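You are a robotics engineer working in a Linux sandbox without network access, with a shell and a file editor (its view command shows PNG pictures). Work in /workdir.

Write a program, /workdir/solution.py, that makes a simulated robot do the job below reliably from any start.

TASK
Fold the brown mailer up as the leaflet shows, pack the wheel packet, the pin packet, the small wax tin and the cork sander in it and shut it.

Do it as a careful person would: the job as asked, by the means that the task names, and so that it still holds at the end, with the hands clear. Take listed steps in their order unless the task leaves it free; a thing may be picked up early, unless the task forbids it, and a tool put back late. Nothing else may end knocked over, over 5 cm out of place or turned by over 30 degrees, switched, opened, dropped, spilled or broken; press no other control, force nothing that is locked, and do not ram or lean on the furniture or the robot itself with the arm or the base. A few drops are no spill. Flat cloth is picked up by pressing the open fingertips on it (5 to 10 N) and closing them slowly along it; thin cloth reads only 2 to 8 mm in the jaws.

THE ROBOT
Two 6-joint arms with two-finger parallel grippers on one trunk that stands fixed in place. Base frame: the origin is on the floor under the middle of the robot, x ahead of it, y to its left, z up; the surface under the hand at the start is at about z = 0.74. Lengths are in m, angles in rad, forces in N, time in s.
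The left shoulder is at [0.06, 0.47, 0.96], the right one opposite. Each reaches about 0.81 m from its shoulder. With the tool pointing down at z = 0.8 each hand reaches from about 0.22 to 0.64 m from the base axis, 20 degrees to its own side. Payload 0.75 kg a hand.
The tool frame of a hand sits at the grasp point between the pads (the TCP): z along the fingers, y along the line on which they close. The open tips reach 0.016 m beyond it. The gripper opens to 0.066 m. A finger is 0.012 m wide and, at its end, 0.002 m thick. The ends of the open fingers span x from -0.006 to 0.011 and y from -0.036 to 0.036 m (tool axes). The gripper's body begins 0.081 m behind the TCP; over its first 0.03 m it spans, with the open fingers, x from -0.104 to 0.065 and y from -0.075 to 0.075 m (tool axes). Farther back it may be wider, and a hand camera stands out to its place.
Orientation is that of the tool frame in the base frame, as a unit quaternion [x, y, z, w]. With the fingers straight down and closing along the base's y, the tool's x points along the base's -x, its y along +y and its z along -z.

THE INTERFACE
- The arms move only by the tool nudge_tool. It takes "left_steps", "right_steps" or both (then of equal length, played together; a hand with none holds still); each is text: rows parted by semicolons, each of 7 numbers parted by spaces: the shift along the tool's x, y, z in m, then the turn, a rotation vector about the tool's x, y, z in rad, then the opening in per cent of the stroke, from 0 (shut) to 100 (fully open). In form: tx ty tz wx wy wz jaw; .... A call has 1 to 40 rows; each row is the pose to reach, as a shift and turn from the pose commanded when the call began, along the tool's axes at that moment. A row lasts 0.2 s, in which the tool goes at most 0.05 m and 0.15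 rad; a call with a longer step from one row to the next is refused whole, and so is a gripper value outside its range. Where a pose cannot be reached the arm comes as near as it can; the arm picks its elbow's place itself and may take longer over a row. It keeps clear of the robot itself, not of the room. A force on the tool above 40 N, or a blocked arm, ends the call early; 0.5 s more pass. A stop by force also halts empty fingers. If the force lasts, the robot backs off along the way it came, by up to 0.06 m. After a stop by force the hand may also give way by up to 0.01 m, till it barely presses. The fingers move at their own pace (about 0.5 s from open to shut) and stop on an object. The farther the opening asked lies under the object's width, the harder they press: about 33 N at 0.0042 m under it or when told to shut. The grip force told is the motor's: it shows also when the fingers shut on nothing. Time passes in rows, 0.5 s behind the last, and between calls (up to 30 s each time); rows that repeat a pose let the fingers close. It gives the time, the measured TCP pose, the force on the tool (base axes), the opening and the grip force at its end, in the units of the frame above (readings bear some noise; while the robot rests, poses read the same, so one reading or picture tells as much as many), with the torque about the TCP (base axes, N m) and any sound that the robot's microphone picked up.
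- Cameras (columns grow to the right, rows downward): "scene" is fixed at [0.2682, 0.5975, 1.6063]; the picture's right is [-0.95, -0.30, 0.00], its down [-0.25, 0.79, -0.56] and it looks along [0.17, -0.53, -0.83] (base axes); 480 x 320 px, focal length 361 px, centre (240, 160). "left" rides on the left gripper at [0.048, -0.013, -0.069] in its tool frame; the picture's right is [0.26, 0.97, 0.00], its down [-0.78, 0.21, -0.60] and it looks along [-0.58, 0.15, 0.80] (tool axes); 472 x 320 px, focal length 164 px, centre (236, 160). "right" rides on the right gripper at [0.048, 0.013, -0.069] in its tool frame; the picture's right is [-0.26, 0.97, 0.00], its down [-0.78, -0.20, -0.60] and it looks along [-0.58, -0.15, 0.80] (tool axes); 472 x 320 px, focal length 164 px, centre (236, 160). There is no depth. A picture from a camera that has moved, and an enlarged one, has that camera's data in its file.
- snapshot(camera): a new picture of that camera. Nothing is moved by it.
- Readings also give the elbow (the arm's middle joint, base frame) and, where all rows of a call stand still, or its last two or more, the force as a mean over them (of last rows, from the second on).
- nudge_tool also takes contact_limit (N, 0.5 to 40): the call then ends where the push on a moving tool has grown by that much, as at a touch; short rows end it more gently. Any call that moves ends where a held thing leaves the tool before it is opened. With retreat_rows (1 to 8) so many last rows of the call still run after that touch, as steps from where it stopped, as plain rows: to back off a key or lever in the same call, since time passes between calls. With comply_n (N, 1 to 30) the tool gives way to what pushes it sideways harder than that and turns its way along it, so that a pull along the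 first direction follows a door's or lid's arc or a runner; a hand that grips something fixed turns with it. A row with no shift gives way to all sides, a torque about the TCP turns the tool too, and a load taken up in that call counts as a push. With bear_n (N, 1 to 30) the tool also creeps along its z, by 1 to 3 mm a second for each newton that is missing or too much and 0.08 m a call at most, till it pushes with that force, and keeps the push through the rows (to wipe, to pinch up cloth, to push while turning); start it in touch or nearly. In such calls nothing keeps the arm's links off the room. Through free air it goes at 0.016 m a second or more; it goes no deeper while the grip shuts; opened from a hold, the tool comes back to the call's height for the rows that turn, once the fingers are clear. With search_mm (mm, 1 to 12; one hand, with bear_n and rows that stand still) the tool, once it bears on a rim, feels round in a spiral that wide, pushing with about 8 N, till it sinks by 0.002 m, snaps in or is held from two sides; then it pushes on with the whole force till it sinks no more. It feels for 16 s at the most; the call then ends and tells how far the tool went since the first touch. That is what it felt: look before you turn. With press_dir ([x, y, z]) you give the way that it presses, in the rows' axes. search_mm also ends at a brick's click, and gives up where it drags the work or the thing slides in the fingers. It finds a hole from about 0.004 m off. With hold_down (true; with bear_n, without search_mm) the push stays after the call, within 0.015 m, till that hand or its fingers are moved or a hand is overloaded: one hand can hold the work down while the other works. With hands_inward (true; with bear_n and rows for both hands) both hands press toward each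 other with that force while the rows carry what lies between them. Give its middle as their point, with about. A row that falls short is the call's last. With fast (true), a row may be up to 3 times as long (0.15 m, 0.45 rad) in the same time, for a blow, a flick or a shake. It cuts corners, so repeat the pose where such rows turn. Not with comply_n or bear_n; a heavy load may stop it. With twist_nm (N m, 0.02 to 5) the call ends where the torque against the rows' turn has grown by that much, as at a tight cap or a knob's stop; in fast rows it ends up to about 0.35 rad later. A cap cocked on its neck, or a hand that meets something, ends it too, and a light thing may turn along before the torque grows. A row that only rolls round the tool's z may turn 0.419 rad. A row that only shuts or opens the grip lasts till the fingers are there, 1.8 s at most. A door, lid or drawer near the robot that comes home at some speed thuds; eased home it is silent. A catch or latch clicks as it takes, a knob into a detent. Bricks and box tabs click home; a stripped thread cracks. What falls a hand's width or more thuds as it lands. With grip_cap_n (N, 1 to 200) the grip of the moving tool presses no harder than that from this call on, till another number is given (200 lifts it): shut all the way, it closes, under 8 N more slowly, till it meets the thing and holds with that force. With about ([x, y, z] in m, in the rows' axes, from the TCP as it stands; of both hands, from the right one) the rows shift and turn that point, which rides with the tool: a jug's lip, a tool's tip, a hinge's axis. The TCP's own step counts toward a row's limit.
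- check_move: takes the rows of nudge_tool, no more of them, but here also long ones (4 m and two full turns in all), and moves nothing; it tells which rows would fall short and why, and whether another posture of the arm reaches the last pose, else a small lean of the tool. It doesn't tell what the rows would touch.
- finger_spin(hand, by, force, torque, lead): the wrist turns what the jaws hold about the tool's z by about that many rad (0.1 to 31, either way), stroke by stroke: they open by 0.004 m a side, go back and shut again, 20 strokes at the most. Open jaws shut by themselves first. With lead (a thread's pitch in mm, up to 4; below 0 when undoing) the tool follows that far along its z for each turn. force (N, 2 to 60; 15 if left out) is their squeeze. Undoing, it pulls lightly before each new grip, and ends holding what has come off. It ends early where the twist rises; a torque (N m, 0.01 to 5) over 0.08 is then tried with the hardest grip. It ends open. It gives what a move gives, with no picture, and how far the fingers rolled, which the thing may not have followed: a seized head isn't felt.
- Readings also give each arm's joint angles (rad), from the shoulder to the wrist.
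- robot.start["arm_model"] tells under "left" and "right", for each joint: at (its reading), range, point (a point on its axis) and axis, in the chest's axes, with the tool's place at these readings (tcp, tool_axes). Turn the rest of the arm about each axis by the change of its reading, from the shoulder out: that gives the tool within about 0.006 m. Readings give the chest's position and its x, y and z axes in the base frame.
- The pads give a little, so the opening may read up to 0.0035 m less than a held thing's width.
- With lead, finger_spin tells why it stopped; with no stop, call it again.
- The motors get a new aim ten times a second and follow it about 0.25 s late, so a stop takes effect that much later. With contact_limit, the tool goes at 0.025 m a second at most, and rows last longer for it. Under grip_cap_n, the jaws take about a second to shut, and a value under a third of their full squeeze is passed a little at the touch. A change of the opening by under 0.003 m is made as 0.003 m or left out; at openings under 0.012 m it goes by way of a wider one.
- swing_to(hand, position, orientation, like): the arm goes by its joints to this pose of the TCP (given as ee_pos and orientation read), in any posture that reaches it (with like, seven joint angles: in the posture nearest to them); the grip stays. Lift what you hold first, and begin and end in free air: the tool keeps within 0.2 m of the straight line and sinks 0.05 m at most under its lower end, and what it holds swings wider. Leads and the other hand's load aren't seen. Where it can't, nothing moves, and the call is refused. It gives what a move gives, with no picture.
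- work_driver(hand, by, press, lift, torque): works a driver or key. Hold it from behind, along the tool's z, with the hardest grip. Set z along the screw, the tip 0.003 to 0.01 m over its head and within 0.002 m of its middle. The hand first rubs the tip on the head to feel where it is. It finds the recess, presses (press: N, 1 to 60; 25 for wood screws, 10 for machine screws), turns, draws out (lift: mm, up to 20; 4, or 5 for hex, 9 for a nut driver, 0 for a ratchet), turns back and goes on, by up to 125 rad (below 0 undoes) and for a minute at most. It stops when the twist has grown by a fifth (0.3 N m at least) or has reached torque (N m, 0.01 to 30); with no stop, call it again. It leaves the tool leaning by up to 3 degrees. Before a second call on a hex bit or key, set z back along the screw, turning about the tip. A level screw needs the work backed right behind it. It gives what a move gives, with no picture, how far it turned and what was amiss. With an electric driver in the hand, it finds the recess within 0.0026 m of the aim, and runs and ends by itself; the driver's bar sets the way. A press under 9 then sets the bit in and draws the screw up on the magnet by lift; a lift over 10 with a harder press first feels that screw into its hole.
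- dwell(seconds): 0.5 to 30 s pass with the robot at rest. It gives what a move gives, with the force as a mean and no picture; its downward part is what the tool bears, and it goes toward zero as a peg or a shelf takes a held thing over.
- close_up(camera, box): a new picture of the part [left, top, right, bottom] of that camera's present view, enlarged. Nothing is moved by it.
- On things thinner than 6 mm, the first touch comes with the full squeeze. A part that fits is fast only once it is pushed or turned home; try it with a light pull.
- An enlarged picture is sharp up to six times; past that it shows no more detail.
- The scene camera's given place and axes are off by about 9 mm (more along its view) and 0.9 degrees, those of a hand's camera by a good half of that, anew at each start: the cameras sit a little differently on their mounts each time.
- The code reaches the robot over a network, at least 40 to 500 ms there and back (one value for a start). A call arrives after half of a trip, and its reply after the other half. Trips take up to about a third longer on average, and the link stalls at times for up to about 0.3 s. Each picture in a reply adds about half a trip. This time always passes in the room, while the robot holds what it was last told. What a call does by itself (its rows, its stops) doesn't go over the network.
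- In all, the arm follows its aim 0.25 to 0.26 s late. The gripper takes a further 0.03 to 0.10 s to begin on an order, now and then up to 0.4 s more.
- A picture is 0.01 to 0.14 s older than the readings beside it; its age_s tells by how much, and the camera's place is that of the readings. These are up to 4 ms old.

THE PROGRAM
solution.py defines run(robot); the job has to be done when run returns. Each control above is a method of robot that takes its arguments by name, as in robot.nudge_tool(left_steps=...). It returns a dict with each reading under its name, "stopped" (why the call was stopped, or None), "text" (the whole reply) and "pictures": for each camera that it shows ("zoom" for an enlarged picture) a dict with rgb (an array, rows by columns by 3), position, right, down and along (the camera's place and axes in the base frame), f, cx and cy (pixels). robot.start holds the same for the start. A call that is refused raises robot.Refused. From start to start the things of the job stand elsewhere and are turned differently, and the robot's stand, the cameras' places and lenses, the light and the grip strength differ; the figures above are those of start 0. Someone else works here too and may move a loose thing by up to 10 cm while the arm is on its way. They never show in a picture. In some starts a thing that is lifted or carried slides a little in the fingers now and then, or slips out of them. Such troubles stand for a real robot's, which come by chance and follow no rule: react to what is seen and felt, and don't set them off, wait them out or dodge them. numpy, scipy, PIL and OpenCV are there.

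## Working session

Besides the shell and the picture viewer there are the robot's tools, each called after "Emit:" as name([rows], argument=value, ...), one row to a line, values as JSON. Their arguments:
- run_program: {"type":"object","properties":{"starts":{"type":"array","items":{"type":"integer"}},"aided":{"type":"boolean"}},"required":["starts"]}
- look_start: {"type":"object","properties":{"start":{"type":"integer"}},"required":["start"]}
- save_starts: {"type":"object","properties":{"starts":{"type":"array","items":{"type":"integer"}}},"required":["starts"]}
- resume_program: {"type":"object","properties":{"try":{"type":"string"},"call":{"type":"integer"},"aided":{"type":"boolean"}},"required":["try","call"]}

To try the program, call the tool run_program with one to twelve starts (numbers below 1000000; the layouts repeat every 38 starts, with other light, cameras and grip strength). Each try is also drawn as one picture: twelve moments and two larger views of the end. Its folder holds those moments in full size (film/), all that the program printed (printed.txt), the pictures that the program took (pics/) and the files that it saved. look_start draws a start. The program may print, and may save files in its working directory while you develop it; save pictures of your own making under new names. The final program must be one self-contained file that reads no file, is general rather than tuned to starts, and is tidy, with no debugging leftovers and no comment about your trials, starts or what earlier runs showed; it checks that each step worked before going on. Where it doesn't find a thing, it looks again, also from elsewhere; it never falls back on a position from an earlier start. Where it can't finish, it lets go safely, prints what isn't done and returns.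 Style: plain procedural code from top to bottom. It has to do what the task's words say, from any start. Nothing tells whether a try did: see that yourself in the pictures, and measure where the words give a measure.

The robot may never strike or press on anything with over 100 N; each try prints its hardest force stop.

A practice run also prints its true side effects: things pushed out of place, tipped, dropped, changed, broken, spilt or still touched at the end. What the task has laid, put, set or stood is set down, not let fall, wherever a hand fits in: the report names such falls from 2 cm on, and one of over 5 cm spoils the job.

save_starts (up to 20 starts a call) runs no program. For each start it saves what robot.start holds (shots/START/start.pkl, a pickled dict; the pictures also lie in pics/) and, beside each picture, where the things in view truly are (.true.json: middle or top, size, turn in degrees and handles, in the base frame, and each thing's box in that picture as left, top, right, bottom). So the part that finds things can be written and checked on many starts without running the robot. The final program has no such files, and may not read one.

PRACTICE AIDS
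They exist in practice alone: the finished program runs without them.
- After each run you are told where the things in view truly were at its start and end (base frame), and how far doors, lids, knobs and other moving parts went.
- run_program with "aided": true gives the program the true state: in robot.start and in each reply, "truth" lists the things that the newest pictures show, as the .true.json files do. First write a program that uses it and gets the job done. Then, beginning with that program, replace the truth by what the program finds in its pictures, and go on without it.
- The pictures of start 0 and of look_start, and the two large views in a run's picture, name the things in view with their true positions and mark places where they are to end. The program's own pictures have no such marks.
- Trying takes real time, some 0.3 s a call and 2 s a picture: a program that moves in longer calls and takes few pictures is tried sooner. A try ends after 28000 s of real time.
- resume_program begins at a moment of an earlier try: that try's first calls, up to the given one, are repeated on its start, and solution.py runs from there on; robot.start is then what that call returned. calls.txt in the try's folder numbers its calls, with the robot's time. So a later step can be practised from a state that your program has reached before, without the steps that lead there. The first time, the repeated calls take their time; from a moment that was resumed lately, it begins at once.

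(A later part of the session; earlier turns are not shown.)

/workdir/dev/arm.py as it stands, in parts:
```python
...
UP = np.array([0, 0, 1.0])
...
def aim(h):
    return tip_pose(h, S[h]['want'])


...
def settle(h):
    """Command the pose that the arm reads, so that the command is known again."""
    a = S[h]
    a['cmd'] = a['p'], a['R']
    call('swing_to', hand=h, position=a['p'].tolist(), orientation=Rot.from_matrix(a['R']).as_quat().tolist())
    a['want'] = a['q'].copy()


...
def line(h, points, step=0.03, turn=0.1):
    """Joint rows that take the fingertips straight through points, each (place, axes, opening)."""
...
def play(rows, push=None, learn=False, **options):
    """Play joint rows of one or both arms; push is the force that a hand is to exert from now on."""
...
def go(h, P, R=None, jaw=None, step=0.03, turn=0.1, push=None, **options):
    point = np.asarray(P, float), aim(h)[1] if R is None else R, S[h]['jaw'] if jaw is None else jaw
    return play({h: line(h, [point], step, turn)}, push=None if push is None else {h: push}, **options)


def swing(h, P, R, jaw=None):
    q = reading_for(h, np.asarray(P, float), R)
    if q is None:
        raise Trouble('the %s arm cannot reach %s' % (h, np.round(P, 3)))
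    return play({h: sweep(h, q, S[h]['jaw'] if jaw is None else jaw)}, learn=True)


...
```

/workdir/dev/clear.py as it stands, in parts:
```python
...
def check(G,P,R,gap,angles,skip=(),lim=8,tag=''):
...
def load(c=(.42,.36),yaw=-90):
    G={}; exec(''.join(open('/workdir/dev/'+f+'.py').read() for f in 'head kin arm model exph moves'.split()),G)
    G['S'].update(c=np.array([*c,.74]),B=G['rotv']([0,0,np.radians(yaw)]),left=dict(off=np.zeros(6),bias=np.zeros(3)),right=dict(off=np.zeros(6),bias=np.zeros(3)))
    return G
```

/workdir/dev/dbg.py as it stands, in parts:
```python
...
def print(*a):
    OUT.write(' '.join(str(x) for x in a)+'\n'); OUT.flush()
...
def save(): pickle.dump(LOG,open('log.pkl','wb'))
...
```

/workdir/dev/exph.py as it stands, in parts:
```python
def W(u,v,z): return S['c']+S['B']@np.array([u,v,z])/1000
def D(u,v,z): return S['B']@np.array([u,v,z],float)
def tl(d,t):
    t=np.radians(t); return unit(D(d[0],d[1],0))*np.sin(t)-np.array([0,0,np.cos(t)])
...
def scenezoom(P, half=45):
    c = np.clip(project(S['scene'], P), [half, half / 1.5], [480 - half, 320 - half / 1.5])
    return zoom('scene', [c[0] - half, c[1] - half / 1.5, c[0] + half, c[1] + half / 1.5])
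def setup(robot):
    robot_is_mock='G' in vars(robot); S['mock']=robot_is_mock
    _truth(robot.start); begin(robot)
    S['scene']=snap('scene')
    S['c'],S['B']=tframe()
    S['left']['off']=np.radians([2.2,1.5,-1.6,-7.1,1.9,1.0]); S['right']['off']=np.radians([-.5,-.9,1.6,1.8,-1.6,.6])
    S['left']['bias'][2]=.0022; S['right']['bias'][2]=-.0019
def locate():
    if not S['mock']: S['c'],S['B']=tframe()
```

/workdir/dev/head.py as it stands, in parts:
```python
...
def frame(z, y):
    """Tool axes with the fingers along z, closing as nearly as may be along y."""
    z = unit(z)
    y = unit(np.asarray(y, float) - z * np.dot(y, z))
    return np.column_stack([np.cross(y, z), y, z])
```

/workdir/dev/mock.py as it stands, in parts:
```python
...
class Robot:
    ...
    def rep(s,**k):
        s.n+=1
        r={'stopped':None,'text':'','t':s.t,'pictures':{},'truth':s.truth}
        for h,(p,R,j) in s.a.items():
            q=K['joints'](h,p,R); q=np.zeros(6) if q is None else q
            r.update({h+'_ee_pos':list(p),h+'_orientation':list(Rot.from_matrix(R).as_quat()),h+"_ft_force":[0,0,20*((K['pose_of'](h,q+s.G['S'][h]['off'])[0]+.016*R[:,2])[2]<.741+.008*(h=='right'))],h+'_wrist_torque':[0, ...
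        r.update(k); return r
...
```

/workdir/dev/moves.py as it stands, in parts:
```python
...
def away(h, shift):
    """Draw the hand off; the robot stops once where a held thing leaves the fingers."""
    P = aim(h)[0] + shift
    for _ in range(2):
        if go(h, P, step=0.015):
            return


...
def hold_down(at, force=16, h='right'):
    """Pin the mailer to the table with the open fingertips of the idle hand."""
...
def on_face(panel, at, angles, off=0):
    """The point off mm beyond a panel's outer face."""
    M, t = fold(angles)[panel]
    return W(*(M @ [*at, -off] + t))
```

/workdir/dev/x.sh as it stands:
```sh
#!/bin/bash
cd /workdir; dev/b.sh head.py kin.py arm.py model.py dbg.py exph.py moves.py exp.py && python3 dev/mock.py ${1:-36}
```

```bash
cd /workdir/dev; cat dbg.py exph.py moves.py exp.py
```

```text
# ---- development helpers ----
import pickle
np.set_printoptions(precision=4, suppress=True, linewidth=160)
LOG=[]; TR={}; SEEN=[]
OUT=open('out.txt','w')
def print(*a):
    OUT.write(' '.join(str(x) for x in a)+'\n'); OUT.flush()
SHORT={'front wall':'front','back wall':'back','lid':'lid','tuck flap':'flap'}
for _s,_t in(('left','L'),('right','R')):
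    SHORT.update({_s+' outer wall':'outer'+_t,_s+' wall top':'top'+_t,_s+' inner wall':'inner'+_t,_s+' front ear':'earF'+_t,_s+' back ear':'earB'+_t,_s+' lid wing':'wing'+_t})
def _truth(r):
    if 'truth' in r:
        SEEN.clear()
        for t in r['truth']:
            n=t['name'].replace('brown mailer ',''); n=SHORT.get(n,n); TR[n]=t; SEEN.append(n)
def call(name, **args):
    r=note_readings(getattr(S['robot'], name)(**args)); _truth(r); S['t']=r.get('t',S.get('t',0))
    r['state']={h:{k:np.copy(S[h][k]) for k in('off','mount','way','q','want') if k in S[h]} for h in SIDE}
    LOG.append((name,args,r))
    for l in r['text'].split('\n'):
        if 'sound' in l or 'click' in l or 'heard' in l: print('   SOUND',l)
    return r
def save(): pickle.dump(LOG,open('log.pkl','wb'))
def tangles(names=None):
    return ' '.join('%s=%.0f'%(n,TR[n]['now']) for n in sorted(SEEN) if 'now' in TR[n] and (abs(TR[n]['now'])>.7 if names is None else n in names))
def tframe():
    m=TR['brown mailer']; return np.array([m['centre'][0],m['centre'][1],.74]),rotv([0,0,np.radians(m['yaw'])])
def rep(tag,h='left'):
    m=TR.get('brown mailer'); B=S['B']
    print('#%d'%len(LOG),tag,h[0],np.round(B.T@(tip(h)-S['c'])*1000,1),'F',np.round(B.T@S[h]['f']),'g%.1f'%(S[h]['gap']*1000),*(['| box',np.round(B.T@(np.array(m['centre'])-S['c'])*1000),m['yaw'],m['tilt'],tangles()] if m else []))


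def W(u,v,z): return S['c']+S['B']@np.array([u,v,z])/1000
def D(u,v,z): return S['B']@np.array([u,v,z],float)
def tl(d,t):
    t=np.radians(t); return unit(D(d[0],d[1],0))*np.sin(t)-np.array([0,0,np.cos(t)])
def best(h,p,z,y):
    c=[]
    for s in (1,-1):
        R=frame(z,s*np.asarray(y)); q=reading_for(h,p,R)
        if q is not None: c.append((abs(q[5]),s,R))
    return min(c)[2]
def radial(h,P,t,spin=0):
    d=P-shoulder(h); d[2]=0; d=unit(d); t=np.radians(t)
    return frame(d*np.sin(t)-np.array([0,0,np.cos(t)]),np.cross([0,0,1],d))@rotv([0,0,spin])
def project(pic, P):
    d = np.asarray(P) - pic['position']
    z = d @ pic['along']
    return np.stack([pic['cx'] + pic['f'] * (d @ pic['right']) / z, pic['cy'] + pic['f'] * (d @ pic['down']) / z], -1)
def snap(c): return call('snapshot', camera=c)['pictures'][c]
def zoom(c, box): return call('close_up', camera=c, box=[float(b) for b in box])['pictures']['zoom']
def scenezoom(P, half=45):
    c = np.clip(project(S['scene'], P), [half, half / 1.5], [480 - half, 320 - half / 1.5])
    return zoom('scene', [c[0] - half, c[1] - half / 1.5, c[0] + half, c[1] + half / 1.5])
def setup(robot):
    robot_is_mock='G' in vars(robot); S['mock']=robot_is_mock
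    _truth(robot.start); begin(robot)
    S['scene']=snap('scene')
    S['c'],S['B']=tframe()
    S['left']['off']=np.radians([2.2,1.5,-1.6,-7.1,1.9,1.0]); S['right']['off']=np.radians([-.5,-.9,1.6,1.8,-1.6,.6])
    S['left']['bias'][2]=.0022; S['right']['bias'][2]=-.0019
def locate():
    if not S['mock']: S['c'],S['B']=tframe()


def land(h, P, above=0.006, force=6):
    """Lower the fingertips onto whatever lies at P until they press lightly."""
    go(h, P + UP * (above + 0.012), step=0.015, learn=True)
    go(h, P + UP * above, step=0.006, learn=True)
    free = S[h]['f'][2]
    for z in np.arange(above - 0.0015, -0.012, -0.0015):
        go(h, P + UP * z)
        if S[h]['f'][2] - free > force:
            return
    raise Trouble('the %s hand felt nothing where the mailer should lie' % h)


def bear(h, points, force, **options):
    """Follow the points while pushing straight down with this force."""
    return play({h: line(h, points, **options)}, bear_n=force, press_dir=(S[h]['cmd'][1].T @ -UP).tolist())


def away(h, shift):
    """Draw the hand off; the robot stops once where a held thing leaves the fingers."""
    P = aim(h)[0] + shift
    for _ in range(2):
        if go(h, P, step=0.015):
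            return


def finger(h, d):
    """The tip of the finger that lies toward d."""
    P, R = tip_pose(h, S[h]['q'])
    return P + R[:, 1] * np.sign(R[:, 1] @ d) * S[h]['gap'] / 2


def fing(h, d):
    c, B = tframe()
    print('      A', np.round(B.T @ (finger(h, -d) - c) * 1000, 1), 'B', np.round(B.T @ (finger(h, d) - c) * 1000, 1), np.round(B.T @ S[h]['f']), 'g%.1f' % (S[h]['gap'] * 1000), tangles())


def pinch_roll(edge, inward, roll, cap, give, h='left', clear=6):
    """Raise a flat panel: one finger presses behind its crease, the other takes its edge, and the hand rolls."""
    d = D(*inward, 0)
    axis = np.cross(UP, d)
    pivot = W(*edge, CARD) + d * (0.066 - clear / 1000)
    R = best(h, pivot, -UP, d)

    def pose(a, jaw=100):
        M = rotv(axis * np.radians(a))
        return pivot - M @ d * 0.033, M @ R, jaw

    def heights(a, force=12):
        bear(h, [pose(a)] * 3, force)
        return finger(h, -d)[2], finger(h, d)[2]

    P0, R0, _ = pose(-5)
    swing(h, P0 + UP * 0.08, R0, 100)
    grip(h, 100, cap)
    land(h, P0 + UP * 0.003, force=4)
    pivot = pivot + aim(h)[0] - P0
    table, a = heights(-5)[0], 0.5
    A, card = heights(a)
    B = card
    print('   step %.1f' % ((card - table) * 1000))
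    held = card - table > 0.0015 or S['mock']
    if held:
        for _ in range(4):
            miss = (A - table) - (B - card) - 0.0007
            if abs(miss) < 0.00025:
                break
            a -= 0.8 * np.degrees(miss / 0.066)
            A, B = heights(a, 14)
        held = grip(h, 66, cap) > 0.047 or S['mock']; fing(h, d)
    if held:
        jaw = (S[h]['gap'] - give) / 0.00066
        bear(h, [pose(a + (roll - a) * (k / 36) ** 1.6, jaw) for k in range(1, 37)], 10); fing(h, d)
    away(h, UP * 0.05 + d * 0.01); settle(h); rep('off')
    return held


def panel_pose(hold, angles, back=0, gap=0):
    """The hand on a panel (name, place, heading, side), turned back about the fingertip on the panel's outer face."""
    panel, at, heading, sign = hold
    M, t = fold(angles)[panel]
    normal, z, back = S['B'] @ M[:, 2], S['B'] @ M @ unit([*heading, 0]), np.radians(back)
    y, z = np.cos(back) * normal - np.sin(back) * z, np.cos(back) * z + np.sin(back) * normal
    P = W(*(M @ [*at, CARD / 2] + t))
    if gap:
        P = P - normal * 0.0015 + y * gap / 2000
    return P, frame(z, sign * y), min(100, gap / 0.66)


def between(a, b, step=4):
    """Crease angles on the way from a to b."""
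    n = int(max(abs(b.get(k, 0) - a.get(k, 0)) for k in {**a, **b}) / step) + 1
    return [{k: a.get(k, 0) + (b.get(k, 0) - a.get(k, 0)) * i / n for k in {**a, **b}} for i in range(1, n + 1)]


def take(hold, angles, gap=44, h='left', back=0.035):
    P, R, _ = panel_pose(hold, angles)
    before = P - unit(R[:, 2] * [1, 1, 0]) * back
    swing(h, before + UP * 0.07, R, gap / 0.66)
    go(h, before, step=0.01, learn=True)
    go(h, P, step=0.006); rep('at edge')
    grip(h, 0); rep('gripped')
    if not 0.001 < S[h]['gap'] < 0.008: raise Trouble('missed')


def bend(hold, path, h='left'):
    for a, b in zip(path, path[1:]):
        play({h: line(h, [panel_pose(hold, c) for c in between(a, b)])}); rep('bend')


def let_go(gap=24, h='left', back=0.05):
    grip(h, gap / 0.66)
    P, R = aim(h)
    away(h, -R[:, 2] * back); rep('off')


def carry(c1, yaw1, h='left', **options):
    """Move the hand so that the mailer, held by it, comes to this place and heading."""
    P, R = aim(h)
    c0, B0 = S['c'], S['B']
    c1 = np.array([*c1, TABLE])
    turn = turn_of(rotv([0, 0, np.radians(yaw1)]) @ B0.T)
    points = [(c0 + (c1 - c0) * s + rotv(turn * s) @ (P - c0), rotv(turn * s) @ R, S[h]['jaw']) for s in np.linspace(0, 1, 9)[1:]]
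    play({h: line(h, points, step=0.01, turn=0.05)}, **options)
    S['c'], S['B'] = c1, rotv(turn) @ B0


def drag(at, c1, yaw1, h='left'):
    P = W(*at, 3)
    swing(h, P + UP * 0.08, best(h, P, -UP, D(0, 1, 0)), 100)
    land(h, P, force=4); rep('on')
    carry(c1, yaw1, bear_n=6); rep('dragged')
    go(h, aim(h)[0] + UP * 0.06); settle(h)


def hold_down(at, force=16, h='right'):
    """Pin the mailer to the table with the open fingertips of the idle hand."""
    P = W(*at, CARD)
    tilt = np.interp(np.hypot(*(P - shoulder(h))[:2]), [0.55, 0.64, 0.72], [5, 28, 47])
    R = radial(h, P, tilt)
    swing(h, P + UP * 0.09, R, 100)
    land(h, P, force=4)
    play({h: line(h, [(aim(h)[0], R, 100)] * 6)}, bear_n=force, press_dir=(S[h]['cmd'][1].T @ -UP).tolist(), hold_down=True)
    rep('held', h)


def on_face(panel, at, angles, off=0):
    """The point off mm beyond a panel's outer face."""
    M, t = fold(angles)[panel]
    return W(*(M @ [*at, -off] + t))
def lift(name,e,d):
    for _ in range(5):
        n=int(TR[name]['now']>8) if name in TR else 0
        pinch_roll(e,d,(34,40)[n],(5,3)[n],(.007,.010)[n]); locate()
        if TR[name]['now']>(19 if S['mock'] else 21): return
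    raise Trouble('flat')
def pic(): scenezoom(W(0,0,30),70)
def wall(name,ear,sv,place=None):
    lift(ear,(-141.8,sv*80),(1,0))
    hold=(ear,(-118,sv*82),(1,0),1)
    if panel_pose(hold,{ear:90})[1][:,0]@D(0,-1,0)<0: hold=hold[:3]+(-1,)
    take(hold,{ear:42},40)
    if place: carry(*place); rep('carried')
    bend(hold,[{ear:42},{ear:118},{ear:62}]); let_go(); locate()
    hold=(ear,(-104,sv*98),(.84,-sv*.54),1)
    if panel_pose(hold,{name:90})[1][2,0]<0: hold=hold[:3]+(-1,)
    take(hold,{ear:59},26)
    bend(hold,[{ear:59},{name:30,ear:40},{name:50,ear:20},{name:70,ear:5},{name:90},{name:110,ear:-10},{name:125,ear:-25},{name:135,ear:-38},{name:145,ear:-50}])
    for f in (14,20,26):
        bear('left',[panel_pose(hold,{name:152,ear:-58})]*6,f); rep('bear')
    pic()
    S['left']['want']=S['left']['q'].copy()
    bend(hold,[{name:145,ear:-50},{name:135,ear:-38},{name:125,ear:-25},{name:110,ear:-10},{name:92}])
    let_go(); settle('left'); locate(); pic()
def run(robot):
    setup(robot)
    try:
        swing('right',np.array([.35,-.35,.9]),radial('right',np.array([.35,-.35,.9]),0))
        drag((-186,0),(.31,.22),-80); locate()
        wall('back','earBL',1,((.36,.32),-90))
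        drag((-186,0),(.44,.31),-100); locate()
        wall('front','earFL',-1)
        go('left',aim('left')[0]+UP*.1); rep('up')
    finally:
        save()
```

```bash
cd /workdir/dev; cat mock.py clear.py sheet.py ld.py o.sh b.sh; cat /tmp/c.py; ls ../runs | tail -5; ls ../runs/040_start36 ../runs/040_start36/film
```

```text
"""ideal robot for dry runs: python3 dev/mock.py START [run call]"""
import sys,os,pickle,json,runpy,glob,numpy as np
from scipy.spatial.transform import Rotation as Rot
sys.path.insert(0,'/workdir/dev')
K={}; exec(open('/workdir/dev/head.py').read()+open('/workdir/dev/kin.py').read(),K)
class Refused(Exception): pass
class Robot:
    Refused=Refused
    def __init__(s,st):
        s.start=pickle.load(open(f'/workdir/shots/{st}/start.pkl','rb'))
        th={}
        for c in ['scene','left','right']:
            for t in json.load(open(f'/workdir/shots/{st}/pics/000_{c}.true.json'))['things']: th[t['name']]=t
        for n in 'left outer wall,left inner wall,left wall top,right outer wall,right inner wall,right wall top,front wall,back wall,lid,tuck flap,left lid wing,right lid wing,left front ear,left back ear,right front ear,right back ear'.split(','):
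            th['brown mailer '+n]={'name':'brown mailer '+n,'now':20.,'centre':[0,0,0],'pivot':[0,0,0]}
        if os.environ.get('BOX'):
            x,y,a=map(float,os.environ['BOX'].split(',')); th['brown mailer'].update(centre=[x,y,.741],yaw=a)
        s.start['truth']=s.truth=list(th.values())
        s.a={h:[np.array(s.start[h+'_ee_pos']),Rot.from_quat(s.start[h+'_orientation']).as_matrix(),100] for h in('left','right')}
        s.t=0; s.n=0; s.bad=0
    def rep(s,**k):
        s.n+=1
        r={'stopped':None,'text':'','t':s.t,'pictures':{},'truth':s.truth}
        for h,(p,R,j) in s.a.items():
            q=K['joints'](h,p,R); q=np.zeros(6) if q is None else q
            r.update({h+'_ee_pos':list(p),h+'_orientation':list(Rot.from_matrix(R).as_quat()),h+"_ft_force":[0,0,20*((K['pose_of'](h,q+s.G['S'][h]['off'])[0]+.016*R[:,2])[2]<.741+.008*(h=='right'))],h+'_wrist_torque':[0,0,0],h+'_finger_gap':max(j*.00066,.002),h+'_finger_force':0,h+'_joint angles':list(np.insert(q,2,0))})
        r.update(k); return r
    def nudge_tool(s,left_steps=None,right_steps=None,**o):
        stop=None
        for h,st in(('left',left_steps),('right',right_steps)):
            if not st: continue
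            rows=np.array([[float(x) for x in r.split()] for r in st.split(';')]); assert len(rows)<=40
            p0,R0,_=s.a[h]; p,R=p0,R0; q0=K['joints'](h,p,R); bad=set()
            for r in rows:
                p1=p0+R0@r[:3]; R1=R0@Rot.from_rotvec(r[3:6]).as_matrix()
                assert np.linalg.norm(p1-p)<.0501 and Rot.from_matrix(R.T@R1).magnitude()<.1501 and 0<=r[6]<=100
                p,R=p1,R1; q=K['joints'](h,p,R)
                if q is None: bad.add('reach')
                else:
                    if q[4]<.22: bad.add('singular')
                    if q[4]>2.15 or abs(q[3])>3 or abs(q[5])>3 or q[1]>1.2 or q[2]>3.05 or q[1]<-1.8: bad.add('limit')
                    if q0 is not None and abs(q-q0).max()>.4: bad.add('jump')
                q0=q; TP,TR=K['pose_of'](h,q+s.G['S'][h]['off']) if q is not None else (p,R)
                for c in [(x,y,z) for x,y,z in [(-.11,.02,-.125),(-.11,-.02,-.125),(-.1,.02,-.097),(-.1,-.02,-.097),(.065,0,-.08),(.02,.075,-.074),(.02,-.075,-.074),(-.018,.075,-.074),(-.018,-.075,-.074),(0,.04,-.2),(0,-.04,-.2),(.04,0,-.2),(-.04,0,-.2)]]:
                    w=TP+TR@c
                    if w[2]<.744: bad.add('table')
                    if w[2]<.845 and w[0]<.185: bad.add('platform')
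                if 'contact_limit' in o and (p+.016*R[:,2])[2]<.741: stop='touch'; break
            if bad and s.bad<8: s.bad+=1; print('call',s.n+1,h,bad,np.round(p,3),q if q is None else np.round(q,2))
            s.a[h]=[p,R,rows[-1,6]]; s.t+=.2*len(rows)+.8
        return s.rep(stopped=stop)
    def swing_to(s,hand,position,orientation,**o):
        s.a[hand][:2]=np.array(position),Rot.from_quat(orientation).as_matrix(); return s.rep()
    def dwell(s,seconds): s.t+=seconds; return s.rep()
    def snapshot(s,camera): return s.rep(pictures={camera:s.start['pictures'][camera]})
    def close_up(s,camera,box): return s.rep(pictures={'zoom':s.start['pictures'][camera]})
if __name__=='__main__':
    os.makedirs('/tmp/mock',exist_ok=True); os.chdir('/tmp/mock')
    for st in sys.argv[1:]:
        r=Robot(int(st)); r.G={}; exec(compile(open('/workdir/solution.py').read(),'/workdir/solution.py','exec'),r.G); r.G['run'](r); print('ok',st,r.n,'calls',round(r.t),'s')
"""clearance of the hand model to table and panels, mm, mailer frame"""
import numpy as np,cv2
def _box(x,y,d,n=4):
    g=np.stack(np.meshgrid(*[np.linspace(a,b,max(2,int(abs(b-a)/n)+1)) for a,b in(x,y,d)]),-1).reshape(-1,3); return g
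def hand(gap):
    parts={}
    for s,nm in((1,'f+'),(-1,'f-')):
        P=[]
        for d in np.arange(0,90,2.):
            w=5.5+min(d,70)*.307; yi=gap/2+.096*d; yo=gap/2+min(2+.4*d,26)
            P+=[(x,s*y,d) for x in np.linspace(-w,w,7) for y in np.linspace(yi,yo,3)]
        parts[nm]=np.array(P)
    o=np.array([2.5,0,0])
    parts['rail']=_box((-18,20),(-75,75),(90,115))-o; parts['cam']=_box((20,65),(-23,-3),(88,110))-o
    parts['motor']=_box((-60,22),(-22,22),(115,150),6)-o; parts['lump']=_box((-110,-60),(-21,21),(113,155),6)-o; parts['wrist']=_box((-33,33),(-33,33),(150,250),10)-o
    return {k:v*[1,1,-1] for k,v in parts.items()}
def check(G,P,R,gap,angles,skip=(),lim=8,tag=''):
    S=G['S']; p=S['B'].T@(P-S['c'])*1000; M=S['B'].T@R; F=G['fold'](angles); out=[]
    for k,v in hand(gap).items():
        X=v@M.T+p
        if X[:,2].min()<lim: out.append('%s/table %.0f'%(k,X[:,2].min()))
        Wd=X@S['B'].T/1000+S['c']; m=np.maximum(Wd[:,0]-.175,Wd[:,2]-.83).min()*1000
        if m<25: out.append('%s/platform %.0f'%(k,m))
        if Wd[:,0].max()>.6: out.append('%s/x %.3f'%(k,Wd[:,0].max()))
        for n,(Rn,t) in F.items():
            if n in skip and k[0]=='f': continue
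            L=(X-t)@Rn; dz=np.maximum(np.abs(L[:,2]-1.5)-1.5,0); i=np.where(dz<lim)[0]
            if not len(i): continue
            c=np.array(G['PANELS'][n][3],'f4'); lo,hi=c.min(0)-lim,c.max(0)+lim; i=i[((L[i,:2]>lo)&(L[i,:2]<hi)).all(1)]
            if not len(i): continue
            d=min(np.hypot(max(-cv2.pointPolygonTest(c,(float(L[j,0]),float(L[j,1])),True),0),dz[j]) for j in i)
            if d<lim: out.append('%s/%s %.0f'%(k,n,d))
    q=G['reading_for']('left',P,R)
    print(tag,'q',None if q is None else np.round(q,1),*out)
def load(c=(.42,.36),yaw=-90):
    G={}; exec(''.join(open('/workdir/dev/'+f+'.py').read() for f in 'head kin arm model exph moves'.split()),G)
    G['S'].update(c=np.array([*c,.74]),B=G['rotv']([0,0,np.radians(yaw)]),left=dict(off=np.zeros(6),bias=np.zeros(3)),right=dict(off=np.zeros(6),bias=np.zeros(3)))
    return G
import sys,glob
from PIL import Image,ImageDraw
d=sys.argv[1]
if d=='last': d=sorted(glob.glob('/workdir/runs/*'))[-1]
elif not d.startswith('/'): d=glob.glob('/workdir/runs/%s_*'%d)[0]
pat=sys.argv[2] if len(sys.argv)>2 else '*'
fs=sorted(f for f in glob.glob(d+'/pics/%s.png'%pat) if '/000_' not in f)
if len(sys.argv)>3: fs=eval('fs[%s]'%sys.argv[3])
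n=int(sys.argv[4]) if len(sys.argv)>4 else 3
s=float(sys.argv[5]) if len(sys.argv)>5 else 1
w,h=int(480*s),int(320*s)
W=Image.new('RGB',(w*n,h*((len(fs)+n-1)//n)))
for i,f in enumerate(fs):
    im=Image.open(f).convert('RGB'); im=im.resize((int(im.width*s),int(im.height*s)),Image.LANCZOS); ImageDraw.Draw(im).text((2,2),f.split('/')[-1][:-4],fill=(255,255,0))
    W.paste(im,(w*(i%n),h*(i//n)))
W.save('/tmp/v.png'); print(d,len(fs))
import pickle,glob,sys
def rdir(d,s='*'):
    if d=='last': return sorted(glob.glob('/workdir/runs/*_start%s'%s))[-1]
    return glob.glob('/workdir/runs/%03d_start%s'%(int(d),s))[0]
def load(d,s='*'): return pickle.load(open(rdir(d,s)+'/log.pkl','rb'))
cd /workdir; cat $(ls -d runs/* | tail -1)/out.txt | cut -c1-${1:-170}
#!/bin/bash
cd /workdir; cat "${@/#/dev/}" > solution.py; python3 -m py_compile solution.py
import sys; sys.path.insert(0,'/workdir/dev')
from clear import *
psi=np.radians(float(sys.argv[1]))
for wall,ear,sv,oth,c,yaw in(('back','earBL',1,{},(.36,.32),-85),('front','earFL',-1,{'back':85,'earBL':-30},(.42,.32),-105)):
  G=load(c,yaw)
  for sign in(1,-1):
    hold=(ear,(-106,sv*99),(np.cos(psi),-sv*np.sin(psi)),sign)
    if G['panel_pose'](hold,{wall:90})[1][2,0]<0: continue
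    print(wall,sign)
    for a,e in((0,60),(15,50),(30,40),(50,20),(70,5),(90,0),(110,-10),(125,-25),(135,-40),(145,-55),(153,-65),(160,-70)):
        A={wall:a,ear:e,**oth}; P,R,_=G['panel_pose'](hold,A); check(G,P,R,3,A,skip=[ear,wall],tag=(a,e),lim=10)
036_start36
037_start36
038_start36
039_start36
040_start36
../runs/040_start36:
calls.txt
film
film.png
log.pkl
out.txt
pics
printed.txt
solution.py

../runs/040_start36/film:
00_0s.png
01_15s.png
02_38s.png
03_59s.png
04_75s.png
05_102s.png
06_124s.png
07_154s.png
08_184s.png
09_218s.png
10_278s.png
11_317s.png
```

```bash
cd /workdir/dev; cat flatfit.py; cat ../runs/040_start36/out.txt | tail -50 | cut -c1-200
```

```text
import sys; sys.path.insert(0,'/tmp'); sys.path.insert(0,'/workdir/dev')
from ld import *
from lib import *
from scipy.ndimage import map_coordinates
def samples():
    P=[];N=[]
    polys=[np.array(p[3],float) for p in PANELS.values()]
    for poly in polys+[np.array(s,float) for s in SLOTS]:
        slot=len(poly)==4 and abs(abs(poly[0,0])-86.5)<3 and abs(poly[:,1]).max()<45
        for a,b in zip(poly,np.roll(poly,-1,0)):
            l=np.linalg.norm(b-a); d=(b-a)/l; n=np.array([d[1],-d[0]])
            k=int(l/2.5)
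            for t in (np.arange(k)+.5)/max(k,1):
                p=a+(b-a)*t
                if abs(p[0])>213 and 17<abs(p[1])<42: continue
                if slot or not any(cv2.pointPolygonTest(q.astype(np.float32),tuple(p+n*1.),False)>=0 for q in polys): P.append([*p,3]);N.append([*n,0])
    return np.array(P),np.array(N)
PS,NS=samples()
def cam(pic,x):
    R=rotv(x[3:]); q=dict(pic); q['position']=pic['position']+x[:3]
    for k in('right','down','along'): q[k]=R@pic[k]
    return q
def fit(pic,c,B):
    rgb=pic['rgb'].astype(np.float32); red=cv2.GaussianBlur(rgb,(0,0),.6)
    ch=np.log((red[...,0]+8)/(red[...,1]+8)); lum=np.sqrt(red[...,0])
    dark=cv2.morphologyEx((red.max(2)<75).astype(np.uint8),cv2.MORPH_OPEN,np.ones((7,7))); dark=cv2.dilate(dark,np.ones((7,7)))
    x=np.zeros(6); Pw=c+PS@B.T/1000; Nw=NS@B.T/1000
    for rng in (25,25,18,18,12,8,5,3,2,2):
        q=cam(pic,x); p=project(q,Pw); t=project(q,Pw+np.cross(Nw,[0,0,1])*.3)-p; n=np.stack([t[:,1],-t[:,0]],1); n/=np.linalg.norm(n,axis=1)[:,None]
        n*=np.sign(((project(q,Pw+Nw*.3)-p)*n).sum(1))[:,None]
        ok=((Pw-q['position'])@q['along']>.03)&(p[:,0]>3)&(p[:,0]<469)&(p[:,1]>3)&(p[:,1]<317)
        s=np.arange(-rng-1,rng+1.01,.25); xy=p[:,None]+n[:,None]*s[None,:,None]-.5
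        f=lambda im:map_coordinates(im,[xy[...,1],xy[...,0]],order=1,mode='nearest')
        v=f(ch)*12 if rng>6 else f(lum); g=v[:,:-4]-v[:,4:]; g[f(dark)[:,2:-2]>0]=0
        k=g.argmax(1); gm=g.max(1); ok&=(gm>.8)&(k>0)&(k<g.shape[1]-1)
        w0=np.clip(g-.6*gm[:,None],0,None)*(abs(np.arange(g.shape[1])-k[:,None])<8); d=(w0*s[2:-2]).sum(1)/(w0.sum(1)+1e-9)
        tgt=p+n*d[:,None]
        for it in range(4):
            r0=((project(cam(pic,x),Pw)-tgt)*n).sum(1)[ok]
            J=np.stack([(((project(cam(pic,x+e*1e-5),Pw)-tgt)*n).sum(1)[ok]-r0)/1e-5 for e in np.eye(6)],1)
            sc=max(rng/4,.4); w=1/(1+(r0/sc)**2)/sc**2; Pr=np.diag([1/.01**2]*3+[1/.06**2]*3)*(10 if rng>6 else 1)
            H=J.T@(J*w[:,None])+Pr; x=x-np.linalg.solve(H,J.T@(w*r0)+Pr@x)
    return x,ok.sum(),np.median(abs(r0)) if len(r0) else 9,np.sqrt(np.diag(np.linalg.inv(H)))
def truepose(th):
    from scipy.optimize import least_squares
    nm={'':(0,0),' right outer wall':(122.6,0),' right wall top':(154.8,0),' right inner wall':(186.8,0),' right back ear':(114.8,84.2),' right front ear':(114.8,-84.2),' back wall':(0,85.7),' front wall':(0,-85.1),' right lid wing':(103.2,170.5),' lid':(0,169.6),' tuck flap':(0,249.8)}
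    for k in list(nm):
        if 'right' in k: nm[k.replace('right','left')]=(-nm[k][0],nm[k][1])
    A=np.array([nm[k] for k in nm if 'brown mailer'+k in th])/1000; Bp=np.array([th['brown mailer'+k]['centre'][:2] for k in nm if 'brown mailer'+k in th])
    a=A-A.mean(0);b=Bp-Bp.mean(0); y=np.arctan2((a[:,0]*b[:,1]-a[:,1]*b[:,0]).sum(),(a*b).sum()); B=rotv([0,0,y])
    return np.array([*(Bp.mean(0)-B[:2,:2]@A.mean(0)),.74]),B
if __name__=='__main__':
  data={}
  for st in (0,36):
    L=load(10,st); th={}
    for n,a,r in L:
        for t in r.get('truth',[]): th[t['name']]=t
    c,B=truepose(th); rows=[]; ims=[]
    for i,(n,a,r) in enumerate(L):
        if n=='snapshot' and a['camera']!='scene':
            h=a['camera']; pic=r['pictures'][h]; pr=L[i-1][2]
            x,k,med,sd=fit(pic,c,B)
            p=np.array(pr[h+'_ee_pos']);R=Rot.from_quat(pr[h+'_orientation']).as_matrix()
            q=cam(pic,x); Rc=rotv(x[3:]); tp=p+TIP*R[:,2]; dt=q['position']+Rc@(tp-pic['position'])-tp
            rows.append(dict(h=h,x=x,k=k,med=med,sd=sd,p=p,R=R,q=np.delete(pr[h+'_joint angles'],2),pic={k:v for k,v in pic.items() if k!='rgb'},dt=dt))
            im=pic['rgb'].copy()
            for u in project(q,c+PS@B.T/1000):
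                if abs(u).max()<999: cv2.circle(im,(int(u[0]),int(u[1])),1,(255,0,255),-1)
            ims.append(im)
            if st==36 and len(rows)%2: print(h[0],k,'%.2f'%med,'tip err',np.round(dt*1000,1),'rot',np.round(np.degrees(x[3:]),1),'q',np.round(rows[-1]['q'],1))
    data[st]=rows
  pickle.dump(data,open('/tmp/cal.pkl','wb'))
  cv2.imwrite('/tmp/v.png',cv2.resize(np.vstack([np.hstack(ims[i:i+4]) for i in (0,4,28)]),None,fx=.75,fy=.75,interpolation=cv2.INTER_AREA)[...,::-1])
#73 bend l [-102.5   78.5   37.1] F [-0. -1.  4.] g2.7 | box [ 4. -9.  3.] -92.0 2 back=41 earBL=23
#74 bend l [-102.1   68.4   41.3] F [1. 2. 4.] g2.7 | box [  3. -12.   2.] -95.0 1 back=64 earBL=10 front=1
#75 bend l [-103.5   56.7   44.7] F [-1.  4. -2.] g2.2 | box [  2. -10.   2.] -96.0 1 back=86 earBL=7 front=1
#76 bend l [-104.2   44.3   43.4] F [-2.  5. -1.] g2.1 | box [  3. -10.   2.] -97.0 1 back=107 earBL=-2 front=1
#77 bend l [-102.9   37.9   40.6] F [-2.  3. -3.] g2.0 | box [  4. -10.   2.] -96.0 0 back=122 earBL=-18 front=1
#78 bend l [-101.    33.9   39.1] F [-2.  4. -2.] g2.0 | box [  5. -10.   2.] -96.0 0 back=132 earBL=-33 front=1
#79 bend l [-98.8  31.1  38. ] F [-2.  5.  0.] g2.0 | box [  5. -10.   1.] -95.0 0 back=139 earBL=-44 front=1
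#80 bear l [-96.4  32.5  36.7] F [-3. -1. 17.] g2.1 | box [  4. -11.   2.] -97.0 0 back=143 earBL=-52 front=1
#81 bear l [-96.3  31.8  35.5] F [-3. -3. 22.] g2.1 | box [  4. -12.   2.] -98.0 0 back=145 earBL=-51 front=1
#82 bear l [-96.2  31.1  32.8] F [-6. -7. 28.] g2.5 | box [  4. -12.   1.] -98.0 0 back=148 earBL=-49 front=1
#84 bend l [-99.5  39.2  32.1] F [ 4. -4. 10.] g3.2 | box [  2. -13.   2.] -103.0 0 back=137 earBL=-22 front=1
#85 bend l [-102.5   42.5   34.3] F [-1. -6. 16.] g2.2 | box [ -2. -16.   4.] -104.0 1 back=125 earBL=-12 earFL=1 front=1 outerL=2
#86 bend l [-103.2   50.    36.8] F [ 2. -3. 13.] g2.4 | box [ -2. -13.   5.] -103.0 2 back=113 earBL=-2 earFL=2 front=1 outerL=2
#87 bend l [-103.    61.3   39.4] F [ 2. -2. 14.] g2.1 | box [8. 6. 5.] -91.0 2 back=94 earFL=2 front=1 outerL=2
#89 off l [-147.    55.1   60.3] F [ 2. -2. -3.] g24.1 | box [8. 5. 1.] -90.0 0 back=85 earBL=2 earFL=1
#100 on l [-186.2    2.8    1.4] F [-1.  3.  9.] g65.5 | box [0. 0. 2.] -90.0 0 back=84 earBL=2 earFL=1 front=1
#101 dragged l [-185.9   -0.2   -0.5] F [ 1. -8.  5.] g65.9 | box [  3. -29.   2.] -108.0 0 back=77 earBL=2 earFL=1 front=1
   step 3.4
      A [-146.1  -79.4   -1.7] B [-82.1 -78.8   0.9] [-0. -6. 26.] g64.1 back=77 earBL=2 earFL=1
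      A [-130.6  -77.8   33.5] B [-84.6 -77.8   2.4] [ 4. -6. 16.] g55.6 back=76 earBL=2 earFL=13
#124 off l [-99.2 -79.4  64. ] F [0. 0. 2.] g56.8 | box [-0.  1.  2.] -108.0 0 back=76 earBL=2 earFL=13
   step 3.6
      A [-144.2  -78.2   -1.8] B [-82.9 -78.2   1.1] [ 4. -4. 12.] g61.3 back=76 earBL=2 earFL=13
      A [-122.9  -78.2   36.8] B [-82.3 -77.    2.6] [ 3. -5. 12.] g53.1 back=76 earBL=2 earFL=63
move cut short: stopped in row 3 (left hand): the held thing left the tool; the commanded pose is now the measured one
#144 off l [-96.9 -78.8  77.2] F [ 0. -0.  2.] g51.9 | box [1. 0. 1.] -107.0 0 back=76 earBL=2 earFL=29
#147 at edge l [-112.   -80.3   21. ] F [-4.  4. -4.] g39.1 | box [0. 0. 1.] -107.0 0 back=76 earBL=2 earFL=29
#149 gripped l [-111.1  -80.4   21.1] F [-2.  3. -0.] g2.0 | box [ 4. -1.  3.] -107.0 1 back=75 earBL=2 earFL=43
#150 bend l [-77.4 -82.5  26. ] F [-1. -4.  2.] g2.0 | box [-0. -5.  2.] -106.0 0 back=75 earBL=2 earFL=117 earFR=1 front=1
#151 bend l [-102.   -83.3   26.4] F [ 3. -4.  2.] g2.0 | box [ 6. -6.  2.] -107.0 1 back=75 earBL=2 earFL=63
#153 off l [-126.   -82.4   70.4] F [ 1. -0. -4.] g23.9 | box [ 6. -6.  1.] -107.0 0 back=75 earBL=2 earFL=59
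#156 at edge l [-98.3 -97.6  13. ] F [ 2. -3.  4.] g27.0 | box [0. 0. 1.] -107.0 0 back=75 earBL=2 earFL=59 earFR=1
#158 gripped l [-98.  -97.   12.2] F [ 1. -2.  2.] g2.0 | box [2. 2. 2.] -106.0 1 back=75 earBL=2 earFL=59
#159 bend l [-100.   -88.4   29.3] F [ 2. -4.  4.] g2.2 | box [3. 5. 4.] -106.0 2 back=75 earBL=2 earFL=41 front=25
#160 bend l [-102.4  -79.4   36.9] F [ 4. -4.  4.] g2.4 | box [ 1. 10.  4.] -105.0 3 back=75 earBL=2 earFL=21 front=43
#161 bend l [-103.5  -69.1   41.2] F [ 5. -4.  4.] g2.2 | box [-2. 12.  3.] -103.0 2 back=75 earBL=2 earFL=8 front=65
#162 bend l [-103.3  -57.8   42.2] F [ 4. -4.  4.] g2.2 | box [-1. 11.  2.] -102.0 1 back=75 earBL=2 earFL=4 front=86
#163 bend l [-103.1  -45.9   40.5] F [ 3. -4.  4.] g2.1 | box [-0. 11.  2.] -102.0 1 back=75 earBL=2 earFL=-6 front=107
#164 bend l [-103.4  -36.2   41.1] F [-3.  4. -1.] g2.0 | box [-0. 11.  4.] -103.0 2 back=75 earBL=2 earFL=-22 front=120
#165 bend l [-101.9  -32.7   40. ] F [-3.  5. -2.] g2.0 | box [-0. 11.  4.] -103.0 3 back=75 earBL=2 earFL=-36 front=129
#166 bend l [-100.2  -28.3   37.9] F [ 1. -2. -1.] g2.0 | box [ 1. 10.  4.] -104.0 3 back=75 earBL=2 earFL=-49 front=138
#167 bear l [-98.4 -24.1  30.1] F [ 0. -9. 20.] g2.1 | box [ 2. 12.  2.] -103.0 0 back=75 earBL=2 earFL=-55 front=146
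#168 bear l [-98.5 -21.   27.7] F [-2. -3. 16.] g2.2 | box [ 1. 13.  1.] -103.0 0 back=75 earBL=2 earFL=-54 front=149
#169 bear l [-98.8 -18.4  24.3] F [-4. -4. 25.] g3.1 | box [ 1. 13.  1.] -103.0 0 back=75 earBL=2 earFL=-51 front=153
#171 bend l [-100.   -17.6   23.7] F [ 3.  3. 29.] g5.2 | box [ 3. 12.  3.] -104.0 1 back=75 earBL=2 earFL=-33 front=148 outerL=1
#172 bend l [-101.2  -22.1   24.3] F [ 4.  4. 26.] g6.7 | box [3. 8. 3.] -105.0 1 back=75 earBL=2 earFL=-22 front=143 outerL=2
#173 bend l [-102.9  -30.1   28.9] F [ 3.  2. 30.] g7.6 | box [1. 9. 5.] -105.0 2 back=75 earBL=2 earFL=-5 front=127 outerL=2
#174 bend l [-102.5  -46.8   34.8] F [ 1. -2. 28.] g4.3 | box [ 1. 10.  5.] -105.0 2 back=75 earBL=2 earFL=-1 front=101 outerL=2
#176 off l [-145.1  -55.9   38.5] F [ 1. -1. -2.] g24.4 | box [ 1. 10.  1.] -104.0 0 back=75 earBL=2 earFL=-1 front=89
#179 up l [-150.5  -60.2  136.6] F [ 2. -1. -3.] g24.4 | box [0. 0. 1.] -104.0 0 back=75 earBL=2 earFL=-1 front=89
```

View /workdir/runs/040_start36/film.png

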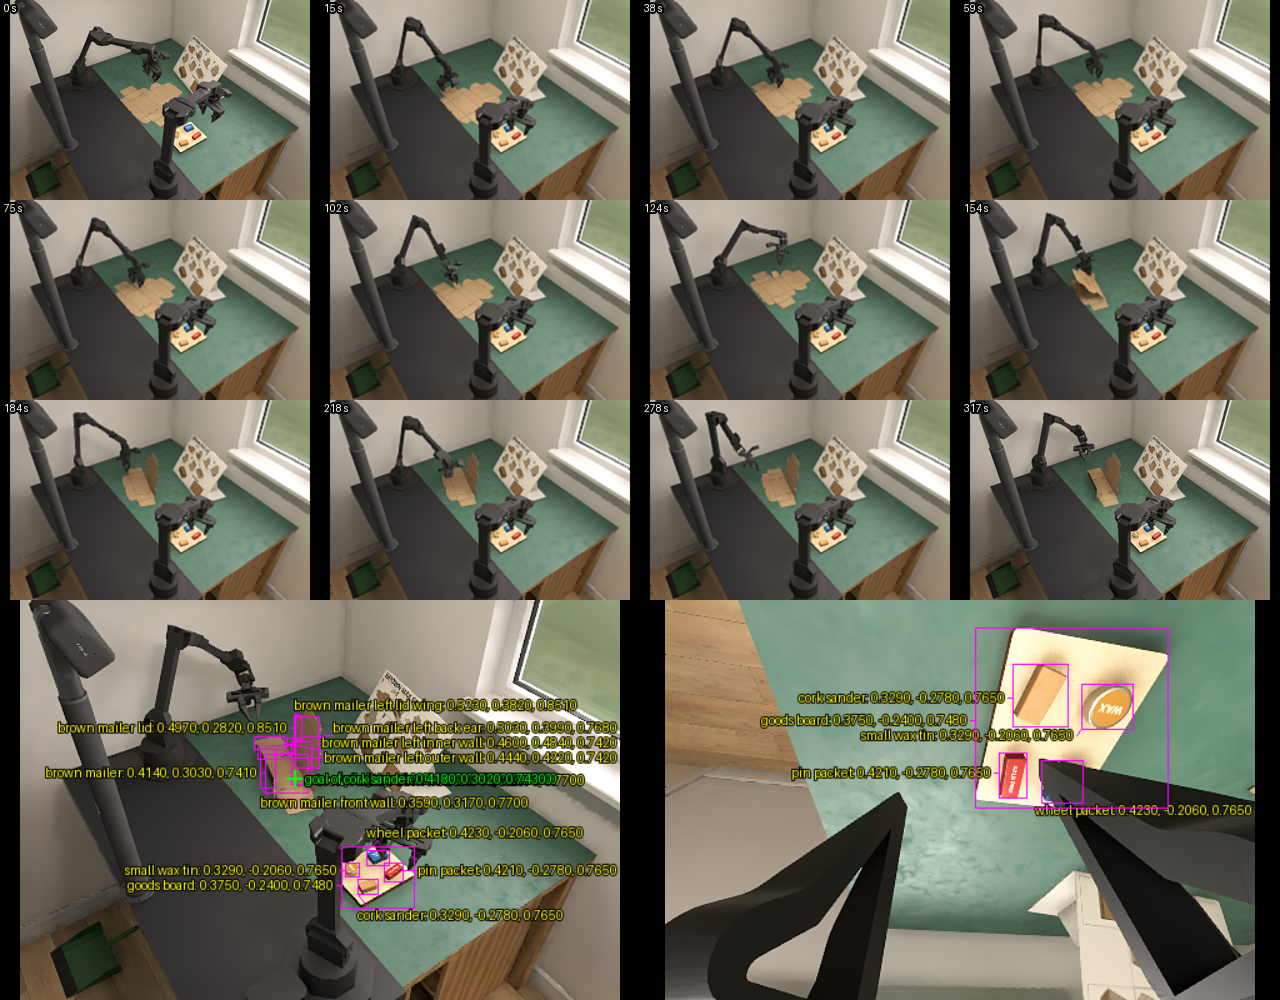

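View /workdir/start0/pics/000_scene.png

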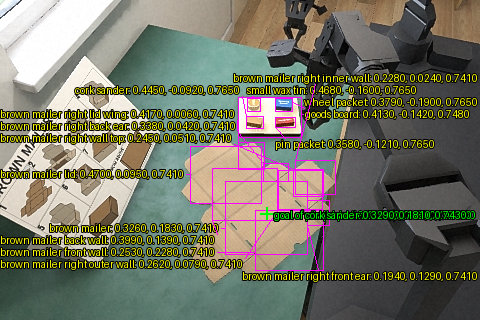

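```bash
cd /workdir/dev
cat > fold2.py <<'E'


def toward(azimuth, tilt, su=-1):
    """Tool axes, camera on top, for fingers tilted toward an azimuth (0 inward from the side, 90 toward the lid)."""
    d = D(-su * np.cos(np.radians(azimuth)), np.sin(np.radians(azimuth)), 0)
    return frame(d * np.sin(np.radians(tilt)) - UP * np.cos(np.radians(tilt)), np.cross(d, UP))


def back_ear_pose(su, wall, e):
    ear = 'earB' + 'LR'[su > 0]
    P = on_face(ear, (su * 130, 72), {'back': wall, ear: e}, 4.5)
    return P, toward(np.interp(e, [70, 160], [0, 65]), np.interp(e, [30, 90], [44, 38]), su), 0


def front_ear_pose(su, wall, e, sign, r=30):
    ear = 'earF' + 'LR'[su > 0]
    angles = {'front': wall, ear: e}
    off = 9 * np.cos(np.radians(e / 2))
    a = on_face('front', (su * (89.9 - r), -95), angles, off)
    b = on_face(ear, (su * (89.9 + r), -95), angles, off)
    z = tl((0, 1), np.interp(e, [0, 120], [10, 0]))
    return (a + b) / 2, frame(z, sign * (a - b)), min(100, np.linalg.norm(a - b) / 0.00066)
E
sed -i "s/'head kin arm model exph moves'/'head kin arm model exph moves fold2'/" clear.py
sed -i 's/moves.py exp.py/moves.py fold2.py exp.py/' x.sh
cat > /tmp/c.py <<'E'
import sys; sys.path.insert(0,'/workdir/dev')
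from clear import *
for su,c,yaw in((-1,(.414,.303),-104),(1,(.40,.30),80)):
  G=load(c,yaw); t='LR'[su>0]
  print('back',su)
  for e in(-25,0,30,60,90,120,140,160):
    A={'back':85,'front':89,'earB'+t:max(e,0)}; P,R,j=G['back_ear_pose'](su,85,e); check(G,P,R,0,A,skip=['earB'+t],tag=(e,round(R[2,0],2)),lim=12)
  for sign in(1,-1):
    print('front',sign)
    for e in(0,45,90,120,160):
      A={'back':88,'front':89,'earB'+t:90,'earF'+t:e}; P,R,j=G['front_ear_pose'](su,89,e,sign); check(G,P,R,j*.66,A,skip=['earF'+t,'front'],tag=(e,round(j*.66)),lim=12)
E
python3 /tmp/c.py
```

```text
back -1
(-25, np.float64(0.69)) q [-0.2  0.9  1.4  0.7  1.3  0.8] f+/table 11 f-/table 11 rail/x 0.617 wrist/x 0.602
(0, np.float64(0.69)) q [-0.2  0.9  1.4  0.7  1.3  0.8] f+/outerL 10 f-/outerL 11 rail/x 0.603
(30, np.float64(0.69)) q [-0.2  0.8  1.5  0.7  1.3  0.7] f+/outerL 11 f-/outerL 11
(60, np.float64(0.66)) q [-0.2  0.7  1.7  0.7  1.2  0.7]
(90, np.float64(0.62)) q [-0.1  0.6  1.9  0.9  0.9  0.8]
(120, np.float64(0.62)) q [-0.1  0.5  2.1  1.2  0.7  0.8]
(140, np.float64(0.62)) q [0.  0.5 2.2 1.6 0.5 0.8]
(160, np.float64(0.62)) q [0.1 0.5 2.3 2.1 0.4 0.6]
front 1
(0, 60) q [0.2 0.2 2.4 0.  0.4 3.1]
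(45, 63) q [0.2 0.2 2.3 0.  0.5 2.7]
(90, 54) q [0.2 0.3 2.2 0.  0.6 2.3]
(120, 40) q [ 0.3  0.3  2.2 -0.   0.7  2.1]
(160, 16) q [ 0.3  0.3  2.2 -0.   0.7  1.8]
front -1
(0, 60) q [ 0.2  0.2  2.4  0.   0.4 -0.1]
(45, 63) q [ 0.2  0.2  2.3  0.   0.5 -0.4]
(90, 54) q [ 0.2  0.3  2.2  0.   0.6 -0.8]
(120, 40) q [ 0.3  0.3  2.1 -0.   0.7 -1. ]
(160, 16) q [ 0.3  0.3  2.2 -0.   0.7 -1.3]
back 1
(-25, np.float64(0.69)) q [-0.4  0.6  2.2  0.8  1.   0.4] f+/table 11 f-/table 11 cam/wingR 9
(0, np.float64(0.69)) q [-0.3  0.6  2.1  0.8  1.1  0.5] f+/outerR 11 f-/outerR 10
(30, np.float64(0.69)) q [-0.3  0.6  2.   0.8  1.1  0.5] f+/outerR 11 f-/outerR 11
(60, np.float64(0.66)) q [-0.2  0.6  2.   0.8  1.   0.6]
(90, np.float64(0.62)) q [-0.1  0.6  1.9  0.6  1.1  0.6]
(120, np.float64(0.62)) q [-0.   0.7  1.8  0.5  1.3  0.5]
(140, np.float64(0.62)) q [0.1 0.7 1.7 0.4 1.3 0.4]
(160, np.float64(0.62)) q [0.2 0.7 1.7 0.3 1.4 0.3]
front 1
(0, 60) q [ 0.2  0.6  1.6  0.   1.1 -3.1]
(45, 63) q [ 0.2  0.6  1.7  0.   1.  -2.7]
(90, 54) q [ 0.2  0.5  1.8  0.   0.9 -2.3]
(120, 40) q [ 0.3  0.5  1.8 -0.   0.8 -2. ]
(160, 16) q [ 0.3  0.5  1.8 -0.   0.8 -1.6]
front -1
(0, 60) q [0.2 0.6 1.5 0.  1.1 0. ] lump/x 0.622
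(45, 63) q [0.2 0.6 1.7 0.  1.  0.4]
(90, 54) q [0.2 0.5 1.8 0.  0.9 0.8]
(120, 40) q [ 0.3  0.5  1.8 -0.   0.8  1.1]
(160, 16) q [ 0.3  0.5  1.8 -0.   0.8  1.5]
```

```bash
cd /workdir/dev; cp exp.py exp_walls.py; cat > exp.py <<'E'
def pic(u=-60): scenezoom(W(u,0,30),50)
def ears(su,back,front):
    h='left'
    P,R,_=back_ear_pose(su,back,-20)
    out=D(su*.05,0,.05)
    swing(h,P+out+UP*.08,R,0); go(h,P+out,learn=True); go(h,P,step=.015,learn=True); rep('behind')
    for a,b in((-20,60),(60,110),(110,140),(140,160)):
        play({h:line(h,[back_ear_pose(su,back,e) for e in np.linspace(a,b,int((b-a)/5)+1)[1:]])}); rep('ear %d'%b)
    pic()
    play({h:line(h,[back_ear_pose(su,back,e) for e in range(150,69,-10)])}); rep('back')
    away(h,-aim(h)[1][:,2]*.07); rep('off')
    P,R,j=front_ear_pose(su,front,0,-1)
    out=D(0,-.012,0)
    swing(h,P+out+UP*.08,R,j); go(h,P+out,learn=True,step=.015); go(h,P,step=.006); rep('before')
    for a,b in((0,60),(60,110),(110,140),(140,160)):
        play({h:line(h,[front_ear_pose(su,front,e,-1) for e in np.linspace(a,b,int((b-a)/4)+1)[1:]])}); rep('ear %d'%b)
    pic()
    play({h:line(h,[front_ear_pose(su,front,e,-1) for e in range(150,69,-10)])}); rep('back')
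    away(h,UP*.08); rep('off'); pic()
def run(robot):
    setup(robot)
    try:
        hold_down((188,0))
        locate()
        ears(-1,78,88)
    finally:
        save()
E
cd ..; BOX=.414,.303,-104 dev/x.sh
```

```text
ok 36 32 calls 59 s
```

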